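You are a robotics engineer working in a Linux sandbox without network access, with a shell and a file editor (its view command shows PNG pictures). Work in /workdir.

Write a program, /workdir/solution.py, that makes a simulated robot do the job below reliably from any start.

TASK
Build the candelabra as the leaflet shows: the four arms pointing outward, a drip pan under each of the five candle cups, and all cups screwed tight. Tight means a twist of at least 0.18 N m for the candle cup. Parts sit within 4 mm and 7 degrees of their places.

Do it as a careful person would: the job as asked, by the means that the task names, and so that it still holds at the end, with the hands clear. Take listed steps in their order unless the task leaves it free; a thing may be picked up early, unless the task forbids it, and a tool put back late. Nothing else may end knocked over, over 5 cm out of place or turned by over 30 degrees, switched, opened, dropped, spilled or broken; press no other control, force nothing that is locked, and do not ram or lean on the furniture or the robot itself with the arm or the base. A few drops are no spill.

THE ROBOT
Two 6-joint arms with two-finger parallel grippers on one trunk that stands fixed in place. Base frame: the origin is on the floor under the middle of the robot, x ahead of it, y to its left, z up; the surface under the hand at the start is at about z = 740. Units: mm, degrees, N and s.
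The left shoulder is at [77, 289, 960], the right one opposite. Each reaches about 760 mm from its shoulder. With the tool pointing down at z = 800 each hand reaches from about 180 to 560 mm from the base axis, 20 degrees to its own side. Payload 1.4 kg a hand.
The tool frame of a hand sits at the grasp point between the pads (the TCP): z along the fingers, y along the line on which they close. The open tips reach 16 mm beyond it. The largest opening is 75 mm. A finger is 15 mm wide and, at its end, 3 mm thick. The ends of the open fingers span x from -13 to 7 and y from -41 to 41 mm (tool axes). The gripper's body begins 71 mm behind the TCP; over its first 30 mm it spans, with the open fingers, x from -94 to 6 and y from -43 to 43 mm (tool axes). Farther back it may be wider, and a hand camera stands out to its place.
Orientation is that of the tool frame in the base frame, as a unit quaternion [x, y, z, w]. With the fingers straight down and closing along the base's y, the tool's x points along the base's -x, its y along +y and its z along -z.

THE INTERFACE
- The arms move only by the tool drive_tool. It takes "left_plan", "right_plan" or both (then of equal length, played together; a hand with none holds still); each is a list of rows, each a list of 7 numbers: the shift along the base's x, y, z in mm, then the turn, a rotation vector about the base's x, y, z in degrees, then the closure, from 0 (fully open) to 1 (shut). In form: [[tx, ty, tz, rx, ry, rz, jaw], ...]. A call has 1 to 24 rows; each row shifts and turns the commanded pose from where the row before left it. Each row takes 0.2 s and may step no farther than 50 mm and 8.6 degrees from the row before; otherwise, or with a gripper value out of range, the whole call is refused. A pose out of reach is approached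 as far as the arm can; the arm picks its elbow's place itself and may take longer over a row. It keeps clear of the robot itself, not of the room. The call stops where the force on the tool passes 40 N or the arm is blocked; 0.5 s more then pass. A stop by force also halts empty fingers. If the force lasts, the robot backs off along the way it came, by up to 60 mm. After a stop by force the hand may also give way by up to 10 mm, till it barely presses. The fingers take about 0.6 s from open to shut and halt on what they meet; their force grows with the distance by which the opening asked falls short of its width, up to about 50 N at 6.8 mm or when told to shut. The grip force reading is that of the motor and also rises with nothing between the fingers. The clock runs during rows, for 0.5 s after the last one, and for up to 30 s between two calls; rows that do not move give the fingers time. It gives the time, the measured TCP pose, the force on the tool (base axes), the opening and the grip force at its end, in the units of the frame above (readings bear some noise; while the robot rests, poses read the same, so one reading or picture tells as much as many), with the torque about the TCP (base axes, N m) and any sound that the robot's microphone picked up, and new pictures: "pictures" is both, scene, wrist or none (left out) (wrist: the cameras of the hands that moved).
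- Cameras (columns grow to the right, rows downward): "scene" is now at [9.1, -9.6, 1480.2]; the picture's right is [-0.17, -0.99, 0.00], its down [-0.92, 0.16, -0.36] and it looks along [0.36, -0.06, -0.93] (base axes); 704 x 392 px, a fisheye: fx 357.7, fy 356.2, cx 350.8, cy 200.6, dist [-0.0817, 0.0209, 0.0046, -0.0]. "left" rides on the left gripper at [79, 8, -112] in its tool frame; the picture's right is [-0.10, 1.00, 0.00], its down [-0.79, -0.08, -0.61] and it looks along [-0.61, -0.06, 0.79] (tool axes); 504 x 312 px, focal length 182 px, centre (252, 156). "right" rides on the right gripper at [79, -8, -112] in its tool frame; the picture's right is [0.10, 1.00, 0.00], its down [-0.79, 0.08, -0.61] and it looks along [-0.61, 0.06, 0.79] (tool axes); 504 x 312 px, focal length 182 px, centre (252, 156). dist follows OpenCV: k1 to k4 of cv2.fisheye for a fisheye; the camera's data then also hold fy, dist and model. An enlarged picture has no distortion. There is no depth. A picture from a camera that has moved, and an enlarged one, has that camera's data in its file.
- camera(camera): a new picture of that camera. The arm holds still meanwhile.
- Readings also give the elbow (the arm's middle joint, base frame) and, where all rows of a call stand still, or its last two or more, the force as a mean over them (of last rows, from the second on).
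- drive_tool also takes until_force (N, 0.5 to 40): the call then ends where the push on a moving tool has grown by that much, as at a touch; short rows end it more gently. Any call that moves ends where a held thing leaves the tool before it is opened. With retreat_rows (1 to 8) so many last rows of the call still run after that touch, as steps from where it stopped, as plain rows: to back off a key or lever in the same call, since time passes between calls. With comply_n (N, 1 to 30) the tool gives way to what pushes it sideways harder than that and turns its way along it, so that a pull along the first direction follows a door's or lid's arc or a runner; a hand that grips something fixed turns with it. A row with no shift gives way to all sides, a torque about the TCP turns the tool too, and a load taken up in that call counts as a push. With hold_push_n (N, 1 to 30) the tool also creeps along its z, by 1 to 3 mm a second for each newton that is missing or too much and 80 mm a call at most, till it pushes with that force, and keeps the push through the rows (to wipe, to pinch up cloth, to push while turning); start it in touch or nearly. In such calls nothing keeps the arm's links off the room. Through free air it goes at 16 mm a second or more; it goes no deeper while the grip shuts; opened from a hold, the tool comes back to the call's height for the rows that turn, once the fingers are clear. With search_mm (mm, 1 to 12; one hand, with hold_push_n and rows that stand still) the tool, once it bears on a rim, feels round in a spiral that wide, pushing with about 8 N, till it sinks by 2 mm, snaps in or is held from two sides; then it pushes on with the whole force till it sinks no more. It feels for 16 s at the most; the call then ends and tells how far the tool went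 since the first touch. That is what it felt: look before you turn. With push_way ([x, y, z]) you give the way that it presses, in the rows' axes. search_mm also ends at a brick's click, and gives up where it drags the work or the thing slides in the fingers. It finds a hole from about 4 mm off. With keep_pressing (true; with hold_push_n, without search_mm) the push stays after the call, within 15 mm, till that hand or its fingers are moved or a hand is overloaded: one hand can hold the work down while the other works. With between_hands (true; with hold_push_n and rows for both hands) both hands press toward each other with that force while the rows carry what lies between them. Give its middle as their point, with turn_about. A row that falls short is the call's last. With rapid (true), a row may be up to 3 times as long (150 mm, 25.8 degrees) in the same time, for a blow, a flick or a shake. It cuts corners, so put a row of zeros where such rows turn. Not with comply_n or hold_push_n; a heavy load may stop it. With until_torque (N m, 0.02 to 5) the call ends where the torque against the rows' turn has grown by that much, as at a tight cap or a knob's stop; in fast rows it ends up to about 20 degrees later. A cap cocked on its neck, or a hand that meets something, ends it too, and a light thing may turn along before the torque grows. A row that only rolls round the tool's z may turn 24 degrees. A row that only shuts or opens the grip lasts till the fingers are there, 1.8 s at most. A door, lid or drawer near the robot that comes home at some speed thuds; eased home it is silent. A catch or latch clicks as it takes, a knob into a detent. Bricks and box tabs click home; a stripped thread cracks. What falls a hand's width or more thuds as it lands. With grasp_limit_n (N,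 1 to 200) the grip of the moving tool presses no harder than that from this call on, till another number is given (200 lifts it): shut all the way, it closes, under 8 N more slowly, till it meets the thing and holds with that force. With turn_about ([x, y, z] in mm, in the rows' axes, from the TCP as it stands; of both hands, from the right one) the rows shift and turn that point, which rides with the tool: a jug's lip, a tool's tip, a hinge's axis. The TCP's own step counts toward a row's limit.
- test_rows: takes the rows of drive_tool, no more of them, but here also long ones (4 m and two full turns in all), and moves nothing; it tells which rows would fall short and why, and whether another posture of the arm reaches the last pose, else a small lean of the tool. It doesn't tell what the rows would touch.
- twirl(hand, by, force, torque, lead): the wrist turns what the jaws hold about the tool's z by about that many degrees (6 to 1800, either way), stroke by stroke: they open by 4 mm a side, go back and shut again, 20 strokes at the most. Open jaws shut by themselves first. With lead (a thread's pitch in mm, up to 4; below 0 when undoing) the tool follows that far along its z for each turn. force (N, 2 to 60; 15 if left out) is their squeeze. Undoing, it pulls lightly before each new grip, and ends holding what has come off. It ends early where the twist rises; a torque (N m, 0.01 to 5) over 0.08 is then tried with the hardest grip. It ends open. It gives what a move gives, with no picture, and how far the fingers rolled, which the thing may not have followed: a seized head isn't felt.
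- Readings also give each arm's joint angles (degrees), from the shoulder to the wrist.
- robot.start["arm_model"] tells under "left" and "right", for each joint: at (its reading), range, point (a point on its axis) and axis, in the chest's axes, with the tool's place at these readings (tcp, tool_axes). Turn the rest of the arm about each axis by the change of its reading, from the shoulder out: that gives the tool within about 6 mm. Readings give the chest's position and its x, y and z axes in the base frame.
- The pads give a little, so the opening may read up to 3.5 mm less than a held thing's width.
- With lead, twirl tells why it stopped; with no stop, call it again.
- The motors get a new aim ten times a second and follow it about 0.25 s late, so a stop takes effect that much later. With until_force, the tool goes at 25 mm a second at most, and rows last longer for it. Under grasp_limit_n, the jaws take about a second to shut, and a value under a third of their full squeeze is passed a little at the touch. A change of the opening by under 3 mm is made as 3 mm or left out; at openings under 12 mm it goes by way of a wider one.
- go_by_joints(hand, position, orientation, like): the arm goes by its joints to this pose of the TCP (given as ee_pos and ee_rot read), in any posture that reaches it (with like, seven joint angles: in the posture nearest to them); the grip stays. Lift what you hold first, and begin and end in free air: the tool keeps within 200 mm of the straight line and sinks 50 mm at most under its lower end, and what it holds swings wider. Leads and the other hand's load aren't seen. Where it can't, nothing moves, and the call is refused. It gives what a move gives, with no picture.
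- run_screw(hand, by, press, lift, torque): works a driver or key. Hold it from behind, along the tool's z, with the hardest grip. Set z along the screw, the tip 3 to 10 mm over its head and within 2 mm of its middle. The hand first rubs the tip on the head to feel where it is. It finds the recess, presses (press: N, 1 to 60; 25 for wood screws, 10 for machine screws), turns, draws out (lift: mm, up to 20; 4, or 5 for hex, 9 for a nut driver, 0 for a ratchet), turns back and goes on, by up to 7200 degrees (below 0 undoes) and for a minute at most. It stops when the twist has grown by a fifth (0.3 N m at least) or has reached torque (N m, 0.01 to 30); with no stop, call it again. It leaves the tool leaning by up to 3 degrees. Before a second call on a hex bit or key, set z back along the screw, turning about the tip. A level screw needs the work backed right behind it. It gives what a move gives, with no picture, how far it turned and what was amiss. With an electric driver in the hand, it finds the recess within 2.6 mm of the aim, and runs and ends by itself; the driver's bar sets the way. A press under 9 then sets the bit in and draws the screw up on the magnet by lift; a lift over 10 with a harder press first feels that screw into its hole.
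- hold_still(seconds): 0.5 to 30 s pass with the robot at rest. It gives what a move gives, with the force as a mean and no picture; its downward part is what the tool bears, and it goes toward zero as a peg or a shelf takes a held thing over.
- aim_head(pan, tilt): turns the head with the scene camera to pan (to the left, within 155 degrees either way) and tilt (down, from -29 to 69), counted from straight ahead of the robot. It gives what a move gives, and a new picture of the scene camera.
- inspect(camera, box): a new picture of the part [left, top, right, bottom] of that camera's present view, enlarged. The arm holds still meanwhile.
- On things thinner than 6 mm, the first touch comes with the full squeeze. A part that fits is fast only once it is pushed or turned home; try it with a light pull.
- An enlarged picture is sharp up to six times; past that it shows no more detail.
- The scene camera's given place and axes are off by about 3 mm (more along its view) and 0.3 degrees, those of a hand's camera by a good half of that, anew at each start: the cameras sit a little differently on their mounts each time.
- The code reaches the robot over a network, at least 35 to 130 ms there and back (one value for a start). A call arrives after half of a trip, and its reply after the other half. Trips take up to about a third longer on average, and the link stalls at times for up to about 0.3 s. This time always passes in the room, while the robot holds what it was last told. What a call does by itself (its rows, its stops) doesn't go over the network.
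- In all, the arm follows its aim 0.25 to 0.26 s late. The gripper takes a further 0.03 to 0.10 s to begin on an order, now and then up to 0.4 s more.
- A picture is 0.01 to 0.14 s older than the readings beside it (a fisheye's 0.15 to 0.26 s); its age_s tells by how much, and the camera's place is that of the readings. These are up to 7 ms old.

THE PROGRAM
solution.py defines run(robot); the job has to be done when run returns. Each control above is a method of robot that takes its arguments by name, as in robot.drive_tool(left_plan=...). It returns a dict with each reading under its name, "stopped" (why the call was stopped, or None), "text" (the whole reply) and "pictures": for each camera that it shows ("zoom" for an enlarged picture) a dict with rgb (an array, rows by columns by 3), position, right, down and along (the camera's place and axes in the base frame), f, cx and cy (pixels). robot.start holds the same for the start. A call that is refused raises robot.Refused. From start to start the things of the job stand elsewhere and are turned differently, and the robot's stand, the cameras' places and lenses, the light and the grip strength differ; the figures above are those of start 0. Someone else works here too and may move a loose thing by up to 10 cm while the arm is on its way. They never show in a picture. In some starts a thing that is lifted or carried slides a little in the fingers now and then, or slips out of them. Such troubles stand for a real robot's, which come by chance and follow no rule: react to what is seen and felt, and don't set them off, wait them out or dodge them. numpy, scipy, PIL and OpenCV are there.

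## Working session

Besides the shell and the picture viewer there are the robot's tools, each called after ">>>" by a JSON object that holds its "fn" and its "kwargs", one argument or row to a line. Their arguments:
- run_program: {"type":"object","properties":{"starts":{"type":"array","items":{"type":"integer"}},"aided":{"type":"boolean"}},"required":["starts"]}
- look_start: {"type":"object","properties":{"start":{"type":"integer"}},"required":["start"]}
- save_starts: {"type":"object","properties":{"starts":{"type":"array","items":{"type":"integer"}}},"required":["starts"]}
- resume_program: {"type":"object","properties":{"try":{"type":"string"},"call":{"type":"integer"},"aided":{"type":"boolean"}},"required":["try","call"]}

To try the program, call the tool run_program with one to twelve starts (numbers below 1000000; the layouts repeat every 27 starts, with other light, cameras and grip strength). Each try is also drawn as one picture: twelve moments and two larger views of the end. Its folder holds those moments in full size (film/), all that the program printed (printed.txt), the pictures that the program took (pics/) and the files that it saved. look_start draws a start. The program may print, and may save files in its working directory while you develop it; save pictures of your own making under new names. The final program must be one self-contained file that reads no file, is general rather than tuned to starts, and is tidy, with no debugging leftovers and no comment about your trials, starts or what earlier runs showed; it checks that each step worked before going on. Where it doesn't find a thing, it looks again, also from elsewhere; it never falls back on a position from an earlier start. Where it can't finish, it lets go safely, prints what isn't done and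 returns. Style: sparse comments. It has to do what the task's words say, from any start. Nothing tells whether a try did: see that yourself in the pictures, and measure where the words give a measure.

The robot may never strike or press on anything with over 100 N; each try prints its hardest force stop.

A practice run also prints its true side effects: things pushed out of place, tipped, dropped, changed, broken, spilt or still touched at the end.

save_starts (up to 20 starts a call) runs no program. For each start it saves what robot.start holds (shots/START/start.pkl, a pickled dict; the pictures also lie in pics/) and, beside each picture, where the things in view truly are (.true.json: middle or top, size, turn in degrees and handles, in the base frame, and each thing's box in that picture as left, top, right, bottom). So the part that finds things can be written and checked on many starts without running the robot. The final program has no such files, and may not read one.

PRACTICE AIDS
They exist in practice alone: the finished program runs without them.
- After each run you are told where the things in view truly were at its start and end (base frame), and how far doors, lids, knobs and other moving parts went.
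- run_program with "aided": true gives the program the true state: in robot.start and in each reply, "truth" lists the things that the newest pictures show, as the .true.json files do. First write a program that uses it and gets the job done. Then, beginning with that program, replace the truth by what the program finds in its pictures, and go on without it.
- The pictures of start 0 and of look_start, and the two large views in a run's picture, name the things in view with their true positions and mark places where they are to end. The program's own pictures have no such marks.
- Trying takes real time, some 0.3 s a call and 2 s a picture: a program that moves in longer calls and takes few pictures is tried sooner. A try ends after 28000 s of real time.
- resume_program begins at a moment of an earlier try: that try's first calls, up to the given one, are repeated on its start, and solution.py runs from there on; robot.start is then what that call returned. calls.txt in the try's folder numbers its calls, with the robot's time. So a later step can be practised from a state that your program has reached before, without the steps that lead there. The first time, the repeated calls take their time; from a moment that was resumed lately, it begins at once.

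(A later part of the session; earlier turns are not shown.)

```bash
cd /workdir/dev; cat job.py dj.py
```

```text
# How much room the building needs round the foot's axis while a part of each kind is still to be fetched.
ELBOW_ROOM = {"stem": 80, "bead": 80, "hub": 80, "arm": 95, "neck": 120, "pan": 120, "cup": 120, "rack": 70}
NUDGES = np.array([(0, 0, 0), (0, 0, 0), (1.2, 0, 0), (-1.2, 0, 0), (0, 1.2, 0), (0, -1.2, 0)])
CUP_REST, PITCH = 3.9, 1.0


class Job(Bench):
    def __init__(self, robot):
        super().__init__(robot)
        self.foot, self.troubles = None, 0

    def persist(self, step, *arguments):
        """Repeats a step, taking stock anew after each trouble."""
        trouble = None
        while True:
            try:
                if trouble:
                    self.recover()
                return step(*arguments)
            except Failed as error:
                trouble, self.troubles = error, self.troubles + 1
                if self.troubles > 24:
                    raise

    def empty(self, hand):
        """Sets down what the hand still holds."""
        thing = hand.held
        if thing and hand.width > hand.grasped / 2:
            try:
                return self.put_down(hand, self.free_spots(thing))
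            except Failed:
                if not hand.held:
                    return
                hand.lower(hand.pose[2, 3] - TABLE)
        if thing:
            hand.grip(min(OPEN, hand.grasped + 16))
            hand.held = None
            self.things.remove(thing)

    def recover(self):
        for hand in self.hands:
            self.empty(hand)
        self.survey()

    def find(self, kind):
        """The loose parts of a kind; looks again, also from the hands, if there are none."""
        for hand in [None, *self.hands]:
            if self.loose(kind):
                break
            if hand:
                self.park(hand)
                view = hand.camera.panorama(AREA, 3)
                view.blind = self.blind
                self.take_stock(view)
            else:
                self.survey()
        if not self.loose(kind):
            raise Failed(f"no {kind} was found")
        return self.loose(kind)

    def begin(self):
        self.foot = self.find("foot")[0]
        self.foot.built = True
        self.site = min((np.array([x, y, TABLE]) for x in range(300, 600, 15) for y in range(-105, 106, 15)), key=self.site_cost)
        for hand in self.hands:
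            self.park(hand)
            if not self.look(hand.camera, self.foot, 70):
                raise Failed("the foot was not in its place")
            for thing in sorted(self.loose(), key=lambda t: np.linalg.norm(t.centre - self.site - [60, 0, 0]))[:6]:
                self.look(hand.camera, thing, 25)

    def intrudes(self, points, kind, site):
        """Which points are in the way of the foot going to the site, or of the building there."""
        start, p = self.foot.pose[:2, 3] - site[:2], points[:, :2] - site[:2]
        along = np.clip(p @ start / (start @ start + 1e-6), 0, 1)[:, None] * start
        ahead = p @ start < start @ start
        return (np.linalg.norm(p, axis=1) < ELBOW_ROOM[kind]) | ahead & (np.linalg.norm(p - along, axis=1) < 70)

    def in_the_way(self, site):
        return [t for t in self.loose(*ELBOW_ROOM) if self.intrudes(t.cloud, t.kind, site).any()]

    def site_cost(self, site):
        """Weighs the reach to the far cups against the parts that would have to be moved."""
        reach = max(np.linalg.norm(site[:2] + [54, 54 * h.sign] - h.chain.point[0, :2]) for h in self.hands)
        moves = sum({"rack": 100, "arm": 3}.get(t.kind, 1.2) for t in self.in_the_way(site))
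        cramped = max(0, 68 - self.inside(site)) + max(0, 200 - np.linalg.norm(self.fixtures - site - 100 * UP, axis=1).min()) / 10
        return moves + cramped + (max(0, reach - 420) / 32) ** 2 + abs(site[1]) / 80

    def free_spots(self, thing, count=30):
        """A goal of standing places that are well away from everything else."""
        grid = np.mgrid[230:660:20, -520:521:20, TABLE:TABLE + 1].reshape(3, -1).T
        rest = pose(np.eye(3), thing.shape.middle * [-1, -1, 0])
        radius = np.linalg.norm(apply(rest, thing.shape.cloud)[:, :2], axis=1).max()
        free = cKDTree(np.vstack([self.fixtures, *(t.cloud for t in self.things if t is not thing)])[:, :2]).query(grid[:, :2])[0] - radius
        fine = (free > 22) & np.array([self.inside(p) > radius + 25 for p in grid])
        for shift in radius * SPINS[::6, :3, 0]:
            fine &= ~self.intrudes(grid + 1.3 * shift, "pan", self.site)
        reach = np.min([np.linalg.norm(grid[:, :2] - h.chain.point[0, :2], axis=1) for h in self.hands], 0)
        costs = 150 / np.clip(free, 1, 70) + np.maximum(np.abs(reach - 350) - 60, 0) / 25 + np.linalg.norm(grid - thing.centre, axis=1) / 150
        best = [i for i in np.argsort(costs) if fine[i]][:count]
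        if not best:
            raise Failed("the table had no free spot")
        ways = [[moved(spin @ rest, grid[i] + h * UP) for h in (0, 25, 55)] for i in best for spin in SPINS]
        return Goal(np.array(ways), np.repeat(costs[best], len(SPINS)))

    def shift(self, thing, goal):
        """Moves a thing to another place on the table, if it can be taken."""
        plan = self.plan(thing, [goal])[0]
        if plan.hand:
            self.pick(thing, plan)
            self.put_down(plan.hand, goal)
        return bool(plan.hand)

    def make_room(self, thing):
        near = sorted((t for t in self.loose() if t is not thing and not t.built), key=lambda t: np.linalg.norm(t.centre - thing.centre))
        if not any(self.shift(t, self.free_spots(t)) for t in near[:3]):
            raise Failed(f"the {thing.kind} could not be taken")

    def bring_foot(self):
        """Clears the site and slides the foot there by its rod."""
        foot = self.foot
        while things := [t for t in self.in_the_way(self.site) if t.kind != "rack"]:
            if not any(self.shift(t, self.free_spots(t)) for t in things):
                self.make_room(things[0])
        if np.linalg.norm(foot.pose[:3, 3] - self.site) > 18:
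            ways = [[pose(rz(turn) @ foot.pose[:3, :3], self.site + h * UP) for h in (0, 50)] for turn in TURNS]
            goal = Goal(np.array(ways), np.abs(wrapped(TURNS)) / 30)
            plan = self.plan(foot, [goal])[0]
            if not plan.hand:
                raise Failed("the foot could not be reached")
            hand = plan.hand
            self.take(foot, plan)
            start, strain, end = hand.pose, hand.strain, self.ending(hand, goal)[0]
            turn = wrapped(bearing(end[:3, 0]) - bearing(foot.pose[:3, 0]))
            way = [moved(swung(start, foot.pose, s * turn), s * (self.site - foot.pose[:3, 3]) * [1, 1, 0] + 5 * UP)
                   for s in np.linspace(0, 1, 8)]
            hand.move(*way, raised(way[-1], -5), mm=8)
            hand.relax(strain)
            self.stand(hand, 30)
            if np.linalg.norm(foot.pose[:3, 3] - self.site) > 25:
                raise Failed("the foot did not get to the site")
        self.site = foot.pose[:3, 3].copy()

    def relay(self, thing, goal):
        """Sets a thing down where, and turned so that, it can be taken for the goal."""
        spots, kept = self.free_spots(thing, 400), thing.local
        spots = spots.ways.reshape(-1, len(SPINS), 3, 4, 4)
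        chosen = []
        for spot in spots:
            if len(chosen) < 10 and all(np.linalg.norm(spot[0, 0] - other[0, 0]) > 75 for other in chosen):
                chosen.append(spot)
        ways, costs = [], []
        for spot in chosen:
            for turns in [spot] if thing.shape.round else spot[::3, None]:
                thing.local = turns[0, 0]
                ways += list(turns)
                costs += [self.plan(thing, [goal])[0].cost] * len(turns)
        thing.local = kept
        return self.shift(thing, Goal(np.array(ways), np.array(costs)))

    def choose(self, seats):
        """The part, seat and grasp to go on with, so that the other seats stay easy to fill."""
        for _ in range(4):
            things, goals = self.find(seats[0].kind), [seat.goal() for seat in seats]
            plans = [self.plan(thing, goals) for thing in things]
            costs = np.array([[plan.cost for plan in row] for row in plans])
            i, k = min(zip(*linear_sum_assignment(np.minimum(costs, 60))), key=lambda pair: costs[pair])
            if costs[i, k] < 30 or not self.relay(things[i], goals[k]):
                if plans[i][k].hand:
                    return things[i], seats[k], plans[i][k]
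                self.make_room(things[i])
        raise Failed(f"no grasp served for a {seats[0].kind}")

    def sight(self, camera, seat, thing=None):
        """Looks at a seat, and in the same picture at a thing by it."""
        mouth = apply(seat.pose, seat.entry * UP if seat.kind != "arm" else 24 * UP)
        view = self.picture(camera, np.vstack([mouth, mouth - 25 * UP, *([thing.cloud] if thing else [])]), 25)
        seen = [self.see(view, t) for t in self.things
                if t.built and t is not thing and np.linalg.norm(t.cloud - mouth, axis=1).min() < 22]
        return (not thing or self.see(view, thing)) and any(seen)

    def measure(self, hand, seat, thing, doubt):
        """Where a thing is by its seat, as seen from two sides; None if it is not seen."""
        thing.loosen(doubt)
        seen = [self.sight(h.camera, seat, thing) for h in (hand, self.other(hand))]
        if not all(seen):
            seen.append(self.sight(self.scene, seat, thing))
        return seat.offset(thing) if any(seen) else None

    def insert(self, hand, seat):
        """Brings the held part onto its seat, or as far down the rod as the hand can go."""
        thing = hand.held
        end, opening = self.ending(hand, seat.goal())
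        drop, tool = (inv(seat.pose) @ end)[2, 3], end @ inv(thing.local)

        def aim(height, nudge=0):
            t = seat.pose
            r = aligned(tool @ thing.local, t[:3, 2])[:3, :3] if thing.shape.round else t[:3, :3]
            return pose(r, apply(t, height * UP) + nudge) @ inv(thing.local)

        self.travel(hand, aim(seat.entry + 30))
        self.check_hold(hand)
        self.foot.loosen(spread([0.7, 0.7, 0], [0, 0, 1.5]))
        work = np.vstack([t.cloud for t in self.things if t.built])
        if not any([self.see(self.picture(h.camera, work, 12), self.foot, whole=True) for h in (self.other(hand), hand)]):
            raise Failed("the foot was not in its place")
        self.sight(hand.camera, seat)
        rest = CUP_REST * (seat.kind == "cup")
        for nudge in NUDGES:
            hand.settle(aim(seat.entry + 7), 1.5)
            self.check_hold(hand)
            if not self.measure(hand, seat, thing, spread(0.3, 0.5)):
                continue
            strain = hand.strain
            hand.move(aim(seat.entry + 3.5, nudge))
            hand.settle(aim(seat.entry + 1.5, nudge), 0.45, 0.6, thing.local[:3, 3])
            hand.lower(seat.offset(thing)[1] - max(seat.entry - 7, rest - 1))
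            offset = self.measure(hand, seat, thing, spread(1, 2))
            if hand.width < hand.grasped / 2:
                return opening
            if offset and offset[0] < 2 and offset[1] < max(seat.entry - 4, rest + 1.3):
                break
            hand.relax(strain)
        else:
            raise Failed(f"the {thing.kind} would not go on")
        hand.lower(offset[1] - (drop if drop > 1 else rest - 3), 6 if seat.kind == "arm" else 3.5)
        return opening

    def leave(self, hand, seat, opening, height=0):
        """Lets go of a part on its seat and checks that it is there."""
        thing = hand.held
        local = raised(seat.place, height)
        if thing.shape.round:
            local[:3, :3] = aligned(inv(seat.parent.pose) @ thing.pose, UP)[:3, :3]
        self.release(hand, opening, seat.parent, local, spread([0.35, 0.35, 0.5], [0.6, 1.2, 1.5]),
                     np.clip(seat.entry + 30 - seat.offset(thing)[1], 32, 110))
        offset = self.measure(hand, seat, thing, spread([0.5, 0.5, 3], 1.5))
        if not offset or offset[0] > 2.5 or offset[1] > height + 2.5 or offset[2] > 6:
            self.things.remove(thing)
            raise Failed(f"the {thing.kind} was not on its seat")
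        thing.put(seat.parent, local, spread([0.35, 0.35, 0.5], [0.6, 1.2, 1.5]))
        thing.built, seat.thing = True, thing

    def fill_one(self, seats):
        thing, seat, plan = self.choose([seat for seat in seats if not seat.thing])
        hand = plan.hand
        self.pick(thing, plan)
        opening = self.insert(hand, seat)
        if seat.kind == "cup":
            hand.move(*(raised(swung(hand.pose, seat.pose, -deg), -0.5) for deg in range(10, 51, 10)), deg=10, rapid=True)
        self.leave(hand, seat, opening, CUP_REST * (seat.kind == "cup"))
        return seat

    def stroke(self, cup):
        """The hand and the tool poses for the longest clear turn of a cup."""
        best = -np.inf, None, None
        for hand, lean in itertools.product(self.hands, range(10, 41, 5)):
            points = self.obstacles(self.post(self.other(hand)), cup)
            first = grasp_pose(apply(cup.pose, 25 * UP), 12, aligned(np.eye(4), cup.pose[:3, 2])[:3, 1], lean)
            tools = np.array([swung(first, cup.pose, -turn) for turn in TURNS])
            fine = hand.chain.room(hand.joints_for(tools)) > 3
            fine[fine] = [clearance(t, points, 29, 42) > 3 for t in tools[fine]]
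            for i in np.flatnonzero(fine):
                span = 10 * (np.argmin(np.r_[np.roll(fine, -i)[:18], False]) - 1)
                score = span - 1.5 * lean - 20 * (gap_between(hand.pose, cup.pose)[0] > 150)
                if span >= 40 and score > best[0]:
                    best = score, hand, [swung(tools[i], cup.pose, -turn) for turn in np.linspace(0, span, span // 24 + 2)]
        if not best[1]:
            raise Failed("no hand could turn a cup")
        return best[1:]

    def screw(self, seat):
        """Turns a cup down stroke by stroke and tightens it."""
        cup = seat.thing
        hand, tools = self.stroke(cup)
        centre, middle, readings = cup.centre, len(tools) // 2, []
        self.park(self.other(hand))
        hand.opening = 42
        self.travel(hand, standoff(tools[middle], 40))
        if not self.measure(hand, seat, cup, spread([0, 0, 1.5], 0)):
            raise Failed("a cup was not in its place")
        hand.move(*(moved(t, cup.centre - centre) for t in tools[middle:-1]), deg=8)
        for tool in tools[::-1]:
            hand.move(moved(tool, cup.centre - centre), deg=8)
            self.look(hand.camera, cup)
            readings.insert(0, hand.reading_for(moved(tool, cup.centre - centre)))
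        hand.follow(readings[:1], 8, 4)
        rows = [row_between(a, b) for a, b in zip(readings, readings[1:])]
        tight = self.drive(hand, rows, seat.offset(cup)[1])
        hand.move(*(pose(t[:3, :3], hand.pose[:3, 3] + t[:3, 3] - tools[0][:3, 3]) for t in tools[1:middle + 1]), deg=8)
        hand.move(standoff(hand.pose, 45))
        cup.put(seat.parent, pose(cup.local[:3, :3], seat.place[:3, 3]), spread([0.35, 0.35, 0.5], 0.8))
        offset = self.measure(hand, seat, cup, spread([0.3, 0.3, 2], 1))
        if not tight or not offset or offset[1] > 1.5:
            raise Failed("a cup was not tight")

    def drive(self, hand, rows, height):
        """Works the stroke from its start till the twist holds; ends there, open."""
        span, still = abs(np.sum(rows, 0)[5]), np.zeros(6)
        sink = np.r_[0, 0, -PITCH * span / 360, 0, 0, 0]
        back, twists = [], []

        def undo(done):
            return [np.r_[still, 41], *(-row for row in done[::-1]), still]

        for k in range(int(360 * (height + 2.5) / PITCH / span) + 1):
            if hand.play([*back, np.r_[still, 0], rows[0] + sink, *rows[1:]], rapid=True, grasp_limit_n=24):
                return False
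            back = undo(rows)
            twists.append(hand.torque[2])
            if k * span > 360 * (height - 1.5) / PITCH and np.mean(twists[-2:]) > 0.16:
                break
        hand.play([*back, np.r_[still, 0]], rapid=True, grasp_limit_n=40)
        steps, loaded, free = [row / 4 for row in rows for _ in range(4)], [], []
        while len(loaded) < min(12, len(steps) - 4):
            hand.play([steps[len(loaded)]])
            loaded.append(hand.torque[2])
        hand.grip(41)
        for step in steps[len(loaded):len(loaded) + 4]:
            hand.play([step])
            free.append(hand.torque[2])
        hand.play(undo(steps[:len(loaded) + len(free)])[1:])
        self.record = twists, loaded, free
        return np.mean(loaded[-5:]) - np.mean(free) > 0.1

    def fill(self, kind, places):
        """Fills seats, each given by its parent, its pose there and its entry."""
        seats = [Seat(kind, *place) for place in places]
        for _ in seats:
            seat = self.persist(self.fill_one, seats)
            if kind == "cup":
                self.persist(self.screw, seat)
        return [seat.thing for seat in seats]

    def thread(self, kind, height):
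        return self.fill(kind, [(self.foot, raised(np.eye(4), height), ROD - height)])[0]

    def build(self):
        for hand in self.hands:
            self.calibrate(hand)
        self.persist(self.begin)
        self.persist(self.bring_foot)
        self.thread("stem", 34)
        self.thread("bead", 79)
        hub = self.thread("hub", 97)
        arms = self.fill("arm", [(hub, spin @ pose(np.eye(3), [SOCKET, 0, 2]), 24) for spin in SPINS[::9]])
        self.thread("neck", 130.4)
        self.thread("pan", 166.4)
        self.thread("cup", 171.1)
        for kind, height in (("pan", 40), ("cup", 44.7)):
            self.fill(kind, [(arm, pose(np.eye(3), [STUD, 0, height]), 52 - height) for arm in arms])


def run(robot):
    job = Job(robot)
    try:
        job.build()
    except (Failed, robot.Refused) as error:
        built = [t.kind for t in job.things if t.built]
        missing = ", ".join(f"{n - built.count(kind)} {kind}" for kind, n in COUNTS.items() if kind in GRIPS and built.count(kind) < n)
        print(f"Not done: {error}. Not mounted: {missing or 'nothing'}.")
    for hand in job.hands:
        try:
            job.empty(hand)
            job.park(hand)
        except (Failed, robot.Refused) as error:
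            print(f"The {hand.side} hand is not parked: {error}.")
import traceback
DBG=open('dbg.txt','w'); _print=builtins.print
def print(*a): _print(*a,file=DBG,flush=True)
_Job=Job
class Job(_Job):
    def say(s,*a): print('%d t%.0f'%(s.robot.n,s.robot.clock),*a)
    def match(s,view,body,group,others=(),prior=None,least=.5):
        f=_Job.match(s,view,body,group,others,prior,least)
        print('     m',s.robot.n,view.camera.name,getattr(body,'kind','fingers')+'+'*(len(group)>1),'q%.2f n%.0f'%(f.quality,f.support),f.x[:3],np.degrees(f.x[3:]),'' if f.good else 'BAD')
        if s.robot.n>s.robot.left:
            view.im=draw(view,[(a,f.move@b) for a,b in group] if not f.good else [(a,body.pose@inv(group[0][1])@b) for a,b in group] if len(group)==1 else [(a,f.move@b) for a,b in group],others,getattr(view,'im',None),col=(0,0,255) if f.good else (255,0,255)) if not f.good or len(group)>1 else (setattr(view,'at',view.camera.pose) or draw(view,[(body.shape,body.pose)],others,getattr(view,'im',None)))
            cv2.imwrite('v%04d.jpg'%s.robot.n,view.im,[1,85])
        return f
    def persist(s,step,*a):
        def f(*a):
            try: return step(*a)
            except Failed as e: s.say('TROUBLE',e,[f.name for f in traceback.extract_tb(e.__traceback__)][1:]); s.notes.append('%d %s'%(s.robot.n,e)); raise
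        return _Job.persist(s,f,*a)
    notes=[]
    def recover(s):
        try: _Job.recover(s)
        except Failed as e: s.say('TROUBLE in recover',e,[f.name for f in traceback.extract_tb(e.__traceback__)][1:]); raise
    def take_stock(s,v):
        _Job.take_stock(s,v); s.say('stock',[(t.kind,*t.centre.round().astype(int).tolist(),round(float(t.pose[2,2]),2)) for t in s.things if not t.parent])
    def begin(s): _Job.begin(s); s.say('site',s.site,[h.error[:6].round(1) for h in s.hands])
    def take(s,t,p):
        s.say('TAKE',t.kind,t.centre.round(),p.hand.side,'lean %.0f head %.0f cost %.1f open %.0f'%(np.degrees(np.arccos(-p.tool[2,2])),bearing(p.tool[:3,1])-90,p.cost,p.opening))
        try: _Job.take(s,t,p)
        finally: s.say('  width',p.hand.width,p.width,p.hand.force)
    def put_down(s,h,g): s.say('PUT',h.held.kind); _Job.put_down(s,h,g)
    def measure(s,h,seat,t,d):
        o=_Job.measure(s,h,seat,t,d); c=s.relative(t,seat.parent,t.pose[:3,3])[1]
        s.say('  measure',np.array(o) if o else None,seat.pose[:3,:3]@(inv(seat.pose)@t.pose)[:3,3],'sd',np.sqrt(np.diag(c)[:3]),'F',h.force,'w',h.width); return o
    def insert(s,h,seat):
        s.say('INSERT',seat.kind,seat.pose[:3,3].round()); h.seat=seat
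        try: return _Job.insert(s,h,seat)
        finally: s.say('  inserted',np.array(seat.offset(h.held)),h.force); h.seat=None
    def stroke(s,c):
        h,T=_Job.stroke(s,c); s.say('SCREW',h.side,'lean %.0f span %.0f'%(np.degrees(np.arccos(-T[0][2,2])),gap_between(T[0],T[1])[1]*(len(T)-1))); return h,T
    def drive(s,h,rows,height):
        r=_Job.drive(s,h,rows,height); s.say('  drive',r,'h %.1f'%height,*map(np.array,s.record)); return r
_play=Hand.play
def play(s,rows,**k):
    r=_play(s,rows,**k); seat=getattr(s,'seat',None)
    print('     p',s.robot.n,s.side[0],len(rows),s.pose[:3,3].round(1),'st',s.strain.round(1),'F',s.force,'T',s.torque[2],'w',s.width,*(['off',seat.pose[:3,:3]@(inv(seat.pose)@s.held.pose)[:3,3]] if seat and s.held else []))
    return r
Hand.play=play
_run=run
def run(robot):
    robot=Rec(robot)
    try: _run(robot)
    finally:
        dump(); _print('calls',robot.n,'clock %.0f'%robot.clock,'; '.join(Job.notes)[:300],open('dbg.txt').read()[-330:].split('real')[0][-60:] if Job.notes else '')
```

```bash
cd /workdir/dev; cat shapes.py vision.py world.py
```

```text
def lathe(profile, x=0.0, sides=48):
    a = np.arange(sides) * 2 * np.pi / sides
    r, z = np.array(profile, float).T[:, :, None]
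    return np.stack([x + r * np.cos(a), r * np.sin(a), z + 0 * a], -1)


def prism(levels, x=0.0, y=0.0):
    """Rectangular rings, each given as (half length, half width, z)."""
    corners = [(1, 1), (-1, 1), (-1, -1), (1, -1)]
    return np.array([[(x + i * a, y + j * b, z) for i, j in corners] for a, b, z in levels], float)


def block(a, b, z0, z1, x=0.0):
    return prism([(0, 0, z0), (a, b, z0), (a, b, z1), (0, 0, z1)], x)


def pocket(a, b, z, depth, x, y):
    return prism([(a + 0.2, b + 0.2, z), (a, b, z), (a, b, z - depth)], x, y)


def tube(path, radius, sides=16):
    p = np.array([(x, 0, z) for x, z in path], float)
    t = np.gradient(p, axis=0)
    side = np.cross([0, 1, 0], t / np.linalg.norm(t, axis=1, keepdims=True))
    a = (np.arange(sides) * 2 * np.pi / sides)[None, :, None]
    return p[:, None] + radius * (np.cos(a) * side[:, None] + np.sin(a) * np.array([0, 1, 0]))


def mesh_edges(rings, crease):
    """Samples along a swept mesh's edges: place, direction, both face normals, sharpness, length."""
    after = np.roll(rings, -1, 1)
    normal = np.cross(after[1:] - rings[:-1], rings[1:] - after[:-1])
    normal /= np.linalg.norm(normal, axis=2, keepdims=True) + 1e-12
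    a = np.vstack([rings[1:-1].reshape(-1, 3), rings[:-1].reshape(-1, 3)])
    b = np.vstack([after[1:-1].reshape(-1, 3), rings[1:].reshape(-1, 3)])
    n0 = np.vstack([normal[:-1].reshape(-1, 3), np.roll(normal, 1, 1).reshape(-1, 3)])
    n1 = np.vstack([normal[1:].reshape(-1, 3), normal.reshape(-1, 3)])
    length = np.linalg.norm(b - a, axis=1)
    count = np.where(length > 0.3, np.maximum(1, np.round(length / 2)), 0).astype(int)
    i = np.repeat(np.arange(len(a)), count)
    t = (np.arange(len(i)) - np.repeat(np.cumsum(count) - count, count) + 0.5) / count[i]
    sharp = (n0 * n1).sum(1) < np.cos(np.radians(crease))
    return a[i] + t[:, None] * (b - a)[i], (b - a)[i] / length[i, None], n0[i], n1[i], sharp[i], length[i] / count[i]


class Shape:
    """A part's surface, with a map of its inside: by radius and height, or as half its thickness."""

    CELL = 0.25

    def __init__(self, meshes, profile=None, crease=48):
        self.meshes, self.round = meshes, profile is not None
        parts = [mesh_edges(m, crease) for m in meshes]
        self.p, self.d, self.n0, self.n1, self.sharp, self.length = map(np.concatenate, zip(*parts))
        corners = np.vstack([m.reshape(-1, 3) for m in meshes])
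        self.low, self.high = corners.min(0), corners.max(0)
        self.middle = (self.low + self.high) / 2
        self.radius = np.linalg.norm(corners - self.middle, axis=1).max()
        self.cloud = self.p[np.unique(np.round(self.p / 4), axis=0, return_index=True)[1]]
        self.origin = self.low[[0, 2]] - 1
        self.half = np.zeros(((self.high - self.low)[[0, 2]] / self.CELL + 9).astype(int), np.float32)
        if self.round:
            self.paint(np.array(profile), np.inf)
        else:
            for m in meshes:
                quads = np.stack([m[:-1], m[1:], np.roll(m[1:], 1, 1), np.roll(m[:-1], 1, 1)], 2)
                for q in quads.reshape(-1, 4, 3):
                    self.paint(q[:, [0, 2]], np.abs(q[:, 1]).mean() - 0.6)
        self.half = ndimage.minimum_filter(self.half, 5)

    def paint(self, outline, value):
        mask = np.zeros(self.half.shape, np.uint8)
        cv2.fillPoly(mask, [np.round((outline - self.origin) / self.CELL).astype(np.int32)[:, ::-1]], 1)
        self.half[(mask > 0) & (self.half < value)] = value

    def contains(self, p):
        across = np.hypot(p[..., 0], p[..., 1]) if self.round else p[..., 0]
        i = np.clip(((across - self.origin[0]) / self.CELL + 0.5).astype(int), 0, self.half.shape[0] - 1)
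        k = np.clip(((p[..., 2] - self.origin[1]) / self.CELL + 0.5).astype(int), 0, self.half.shape[1] - 1)
        return np.abs(p[..., 1]) < self.half[i, k]

    def hides(self, p, eye):
        """Which of the points cannot be seen from the eye, all in the part's own axes."""
        ray = eye - p
        ray /= np.linalg.norm(ray, axis=1, keepdims=True)
        with np.errstate(divide="ignore", invalid="ignore"):
            a, b = (self.low - p) / ray, (self.high - p) / ray
        near, far = np.maximum(np.fmin(a, b).max(1), 0), np.fmax(a, b).min(1)
        hidden = far > near
        if hidden.any():
            steps = np.linspace(0, 1, int(np.clip((far - near)[hidden].max() / 1.2, 4, 70)))
            t = near[hidden, None] + (far - near)[hidden, None] * steps
            hidden[hidden] = self.contains(p[hidden, None] + t[..., None] * ray[hidden, None]).any(1)
        return hidden


def turned(profile, extra=(), crease=48):
    inside = profile if profile[0][0] else [(-2, profile[0][1]), *profile, (-2, profile[-1][1])]
    return Shape([lathe(profile), *extra], inside, crease)
BINS = 8


def apply(t, p):
    return p @ t[:3, :3].T + t[:3, 3]


def shifted(x, pivot):
    """The motion of a shift x[:3] and a turn x[3:] about the pivot."""
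    r = rot(x[3:])
    return pose(r, pivot + x[:3] - r @ pivot)


def spread(mm, deg):
    return np.diag(np.r_[np.broadcast_to(mm, 3), np.radians(np.broadcast_to(deg, 3))] ** 2)


def camera_pose(picture):
    u, _, vt = np.linalg.svd(np.array([picture["right"], picture["down"], picture["along"]]).T)
    return pose(u @ vt, picture["position"])


def tones(rgb):
    """Brightness, warmth and the lack of green."""
    mix = np.array([[1 / 3, 1 / 3, 1 / 3], [1.1, 0, -1.1], [0.8, -1.6, 0.8]])
    return cv2.transform(cv2.GaussianBlur(rgb.astype(np.float32), (0, 0), 0.7), mix)


class View:
    """A pinhole picture with its camera's pose; blind tells which points are out of sight."""

    def __init__(self, rgb, camera, f, cx, cy):
        self.rgb, self.camera, self.at, self.f, self.blind = rgb, camera, camera.pose, f, None
        self.centre = np.array([cx - 0.5, cy - 0.5])
        self.size = np.array(rgb.shape[1::-1])
        self.tones = tones(rgb)

    def project(self, p):
        x = (p - self.at[:3, 3]) @ self.at[:3, :3]
        return x[..., :2] / np.maximum(x[..., 2:], 1) * self.f + self.centre

    def scale(self, p):
        return self.f / max((p - self.at[:3, 3]) @ self.at[:3, 2], 1)

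    def ground(self, u, z):
        ray = np.concatenate([(u - self.centre) / self.f, np.ones_like(u[..., :1])], -1) @ self.at[:3, :3].T
        return self.at[:3, 3] + ray * (z - self.at[2, 3]) / np.minimum(ray[..., 2:], -1e-3)

    def flow(self, p, pivot):
        """How the points move in the picture with a shift and a turn about the pivot."""
        r = self.at[:3, :3]
        x = (p - self.at[:3, 3]) @ r
        rows = (r.T[None, :2] - (x[:, :2] / x[:, 2:])[..., None] * r[:, 2]) * (self.f / x[:, 2])[:, None, None]
        return np.concatenate([rows, np.cross((p - pivot)[:, None], rows)], 2)

    def edges(self, group, others=()):
        """The visible edges of the placed shapes: points, directions and lengths."""
        eye, found = self.at[:3, 3], []
        for shape, t in group:
            ray = apply(inv(t), eye) - shape.p
            a, b = (shape.n0 * ray).sum(1) > 0, (shape.n1 * ray).sum(1) > 0
            keep = (a != b) | (shape.sharp & a)
            found.append((apply(t, shape.p[keep]), shape.d[keep] @ t[:3, :3].T, shape.length[keep]))
        p, d, length = map(np.concatenate, zip(*found))
        u = self.project(p)
        keep = ((u > 3) & (u < self.size - 4)).all(1)
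        if self.blind and keep.any():
            keep[keep] = ~self.blind(p[keep], self)
        for shape, t in [*group, *others]:
            if keep.any():
                back = inv(t)
                keep[keep] = ~shape.hides(apply(back, p[keep]), apply(back, eye))
        return p[keep], d[keep], length[keep]

    def normals(self, p, d, length):
        u = self.project(p)
        along = self.project(p + 0.1 * d) - u
        size = np.linalg.norm(along, axis=1) + 1e-9
        return u, along[:, ::-1] * [1, -1] / size[:, None], np.minimum(size * length * 10, 10) / 10

    def steps(self, u, n, reach):
        """Colour steps along the normals: their offsets in pixels and how clear they are."""
        s = np.arange(-reach - 1, reach + 1.1, 0.5)
        line = u[:, None] + s[:, None] * n[:, None]
        side = (n[:, ::-1] * [1, -1])[:, None]
        tone = sum(cv2.remap(self.tones, (line + k * side).astype(np.float32), None, cv2.INTER_LINEAR,
                             borderMode=cv2.BORDER_REPLICATE) for k in (-1.2, 0, 1.2)) / 3
        g = np.linalg.norm(tone[:, 2:] - tone[:, :-2], axis=2)
        a, b, c = g[:, :-2], g[:, 1:-1], g[:, 2:]
        clear = b / (1.2 + 0.03 * tone[:, 2:-2, 0])
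        clear = np.where((b > a) & (b >= c), clear ** 2 / (clear ** 2 + 1), 0)
        clear *= np.sqrt(b / (ndimage.maximum_filter1d(b, 13, axis=1) + 1e-6))
        return s[2:-2] + 0.25 * (a - c) / np.minimum(a - 2 * b + c, -1e-6) * (clear > 0), clear

    def edge_maps(self, low, high, shrink):
        """Blurred edge strength by direction in a window, at reduced size."""
        crop = cv2.getRectSubPix(self.rgb, tuple(int(v) for v in high - low), tuple(map(float, (low + high - 1) / 2)))
        crop = cv2.resize(crop, tuple(int(v) for v in (high - low) // shrink), interpolation=cv2.INTER_AREA)
        tone = tones(crop)
        gx, gy = (cv2.Sobel(tone, cv2.CV_32F, *k, scale=1 / 8) for k in ((1, 0), (0, 1)))
        xx, yy, xy = (gx * gx).sum(2), (gy * gy).sum(2), (gx * gy).sum(2)
        power = (xx + yy) / (2 + 0.05 * tone[..., 0]) ** 2
        strength, angle = power / (power + 1), np.arctan2(2 * xy, xx - yy)
        maps = [strength * (np.maximum(np.cos(angle - 2 * np.pi * k / BINS), 0) ** 2 - 0.2) for k in range(BINS)]
        return np.array([cv2.GaussianBlur(m.astype(np.float32), (0, 0), 0.8) for m in maps])


def edge_score(maps, u, n, w, size):
    """The match of the edge samples at u for every shift of the window."""
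    bins = np.round(np.arctan2(n[:, 1], n[:, 0]) * BINS / np.pi).astype(int) % BINS
    score = np.zeros(size[::-1], np.float32)
    for k, (i, j), weight in zip(bins, np.round(u).astype(int), w):
        score += np.float32(weight) * maps[k, j:j + size[1], i:i + size[0]]
    return score / (w.sum() + 1e-9)


class Fit:
    def __init__(self, x, pivot, quality, support, cov):
        self.x, self.quality, self.support, self.cov = x, quality, support, cov
        self.move = shifted(x, pivot)


def polish(views, group, pivot, prior, others, x, widths=(3, 1.6, 0.9)):
    """Draws the shapes' edges onto the nearest colour steps, from the motion x on."""
    stiff = np.linalg.inv(prior)
    for width in widths:
        move = shifted(x, pivot)
        placed = [(shape, move @ t) for shape, t in group]
        data = []
        for view in views:
            p, d, length = view.edges(placed, others)
            if len(p):
                u, n, w = view.normals(p, d, length)
                data.append((np.einsum("ni,nij->nj", n, view.flow(p, pivot + x[:3])), w,
                             *view.steps(u, n, int(np.ceil(2.5 * max(width, 1.6))))))
        if not data:
            return Fit(x, pivot, 0.0, 0.0, prior)
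        jac, w, offset, clear = map(np.concatenate, zip(*data))
        dx = np.zeros(6)
        for sigma in width * np.array([1, 0.9, 0.8, 0.7, 0.6, 0.6]):
            near = clear * np.exp(-0.5 * ((offset - (jac @ dx)[:, None]) / sigma) ** 2)
            total = near.sum(1)
            weight = w * total / (total + 0.25) / max(sigma, 0.7) ** 2
            info = jac.T @ (jac * weight[:, None]) + stiff
            dx = np.linalg.solve(info, jac.T @ (weight * (near * offset).sum(1) / (total + 1e-9)) - stiff @ x)
        x = np.r_[x[:3] + dx[:3], rotvec(rot(dx[3:]) @ rot(x[3:]))]
    match = (clear * np.exp(-0.5 * ((offset - (jac @ dx)[:, None]) / 1.1) ** 2)).max(1)
    return Fit(x, pivot, w @ match / (w.sum() + 1e-9), w @ match, np.linalg.inv(info))


def locate(views, group, pivot, prior, others=(), tries=3):
    """The motion, likely under the prior, that best lays the placed shapes over the pictures."""
    view = views[-1]
    p, d, length = view.edges(group, others)
    if len(p) < 8:
        return Fit(np.zeros(6), pivot, 0.0, 0.0, prior)
    u, n, w = view.normals(p, d, length)
    flow = view.flow(p, pivot).mean(0)
    seen = flow @ prior @ flow.T + np.eye(2)
    reach = np.minimum(3 * np.sqrt(np.diag(seen)) + 2, 150)
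    shrink = int(np.clip(np.ptp(u, axis=0).max() / 50, 1, 3))
    half = np.ceil(reach / shrink).astype(int)
    low = np.floor(u.min(0)).astype(int) - (half + 1) * shrink
    high = low + (np.ceil(np.ptp(u, axis=0) / shrink).astype(int) + 2 * half + 6) * shrink
    score = edge_score(view.edge_maps(low, high, shrink), (u - low + 0.5) / shrink - 0.5 - half, n, w, 2 * half + 1)
    shift = np.dstack(np.meshgrid(*(np.arange(-h, h + 1) * shrink for h in half)))
    score -= 0.004 * np.einsum("abi,ij,abj->ab", shift, np.linalg.inv(seen), shift)
    peaks = np.argwhere(score == ndimage.maximum_filter(score, 5))
    peaks = sorted(map(tuple, peaks), key=lambda k: -score[k])[:tries]
    gain = prior @ flow.T @ np.linalg.inv(seen)
    widths = (2 * shrink + 1, 3, 1.6, 0.9)[shrink == 1:]
    fits = [polish(views, group, pivot, prior, others, gain @ shift[k], widths)
            for k in peaks if score[k] >= score[peaks[0]] - 0.4 * abs(score[peaks[0]])]
    return max(fits, key=lambda f: f.quality - 0.002 * f.x @ np.linalg.solve(prior, f.x))


TABLE = 740.0


def lever(r, origin, pivot):
    """Takes a shift and turn given in the axes r about the origin to base axes about the pivot."""
    h = np.zeros((6, 6))
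    h[:3, :3] = h[3:, 3:] = r
    h[:3, 3:] = np.cross(r.T, pivot - origin).T
    return h


class Belief:
    """One Gaussian over the errors in the poses of all hands, cameras and things."""

    def __init__(self):
        self.cov, self.bodies = np.zeros((0, 0)), []

    def add(self, body, cov):
        self.bodies.append(body)
        self.cov = block_diag(self.cov, cov)
        return slice(len(self.cov) - len(cov), len(self.cov))

    def fade(self, slot, keep, noise):
        self.cov[slot] *= keep
        self.cov[:, slot] *= keep
        self.cov[slot, slot] += noise

    def update(self, h, info, evidence):
        """Takes in a measurement of h @ errors, given in information form."""
        gain = self.cov @ h.T @ np.linalg.inv(np.eye(6) + info @ h @ self.cov @ h.T)
        self.cov -= gain @ info @ h @ self.cov
        self.cov = (self.cov + self.cov.T) / 2
        change = gain @ evidence
        for body in self.bodies:
            body.correct(change[body.slot])


class Body:
    """Something with an uncertain pose relative to its parent, or to the base."""

    def __init__(self, belief, parent, local, cov, middle=(0, 0, 0)):
        self.belief, self.parent, self.local, self.middle = belief, parent, local, np.array(middle, float)
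        self.slot = belief.add(self, cov)

    @property
    def pose(self):
        return self.parent.pose @ self.local if self.parent else self.local

    @property
    def centre(self):
        return apply(self.pose, self.middle)

    def put(self, parent, local, cov):
        self.parent, self.local = parent, local
        self.belief.fade(self.slot, 0, cov)

    def loosen(self, cov):
        self.belief.fade(self.slot, 1, cov)

    def twist(self, pivot):
        h = self.parent.twist(pivot) if self.parent else np.zeros((6, len(self.belief.cov)))
        h[:, self.slot] += lever(self.parent.pose[:3, :3] if self.parent else np.eye(3), self.centre, pivot)
        return h

    def correct(self, x):
        self.local = shifted(x, apply(self.local, self.middle)) @ self.local


class Thing(Body):
    def __init__(self, belief, kind, local, cov):
        self.kind, self.shape, self.built = kind, SHAPES[kind], False
        super().__init__(belief, None, local, cov, self.shape.middle)

    @property
    def cloud(self):
        return apply(self.pose, self.shape.cloud)


class Camera(Body):
    def __init__(self, robot, belief, name, parent, local, cov):
        super().__init__(belief, parent, local, cov)
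        self.robot, self.name, self.lens = robot, name, robot.start["pictures"][name]
        self.size = np.array(self.lens["rgb"].shape[1::-1])
        self.frame = self.size[[0, 0]] if name == "scene" else self.size

    def pixels(self, p):
        x, lens = apply(inv(self.pose), p), self.lens
        if lens.get("model") != "fisheye":
            return x[:, :2] / np.maximum(x[:, 2:], 1) * lens["f"] + [lens["cx"], lens["cy"]]
        r = np.hypot(x[:, :1], x[:, 1:2]) + 1e-9
        a = np.arctan2(r, x[:, 2:])
        a = a * np.polyval([*lens["dist"][::-1], 1], a * a)
        return x[:, :2] / r * a * [lens["f"], lens["fy"]] + [lens["cx"], lens["cy"]]

    def enlarge(self, low, high):
        picture = self.robot.inspect(camera=self.name, box=np.round(np.r_[low, high]).astype(int).tolist())["pictures"]["zoom"]
        if self.name == "scene":
            self.parent.local = camera_pose(picture)
        return picture

    def view(self, points, margin):
        """An enlarged picture of the points with a margin in mm."""
        u = np.clip(self.pixels(points), 0, self.size)
        margin *= self.lens["f"] / np.linalg.norm(points.mean(0) - self.pose[:3, 3])
        least = self.frame[1] / 12
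        aspect = self.frame / self.frame[1]
        half = np.minimum(aspect * max(((np.ptp(u, axis=0) / 2 + margin) / aspect).max(), least), self.size / 2)
        middle = np.clip((u.min(0) + u.max(0)) / 2, half, self.size - half)
        picture = self.enlarge(middle - half, middle + half)
        return View(picture["rgb"], self, picture["f"], picture["cx"], picture["cy"])

    def panorama(self, points, zoom):
        """One large picture of the points, pieced together from enlarged ones."""
        u, tile, f = np.clip(self.pixels(points), 0, self.size), self.frame / zoom, self.lens["f"] * zoom * 0.95
        low = np.minimum(u.min(0), self.size - tile)
        high = np.maximum(u.max(0) - tile, low)
        corners = [np.linspace(a, b, int(np.ceil((b - a) / (0.9 * t))) + 1) for a, b, t in zip(low, high, tile)]
        tiles = [self.enlarge(c, c + tile) for c in map(np.array, itertools.product(*corners))]
        origins = [-np.array([t["cx"], t["cy"]]) * f / t["f"] for t in tiles]
        first = np.min(origins, 0)
        size = np.max([o + self.frame * f / t["f"] for o, t in zip(origins, tiles)], 0) - first
        canvas = np.zeros((int(size[1]), int(size[0]), 3), np.uint8)
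        for origin, t in zip(origins, tiles):
            k = f / t["f"]
            warp = np.c_[k * np.eye(2), origin - first + (k - 1) / 2]
            layer = cv2.warpAffine(np.maximum(t["rgb"], 1), warp, canvas.shape[1::-1], flags=cv2.INTER_NEAREST)
            old, new = canvas[::4, ::4].reshape(-1, 3), layer[::4, ::4].reshape(-1, 3)
            shared = (np.minimum(old, new).min(1) > 8) & (np.maximum(old, new).max(1) < 180)
            gain = old[shared].mean(0) / new[shared].mean(0) if shared.sum() > 50 else np.ones(3)
            cv2.warpAffine(cv2.transform(t["rgb"], np.diag(gain)), warp, canvas.shape[1::-1], canvas, borderMode=cv2.BORDER_TRANSPARENT)
        return View(canvas, self, f, *-first)
```

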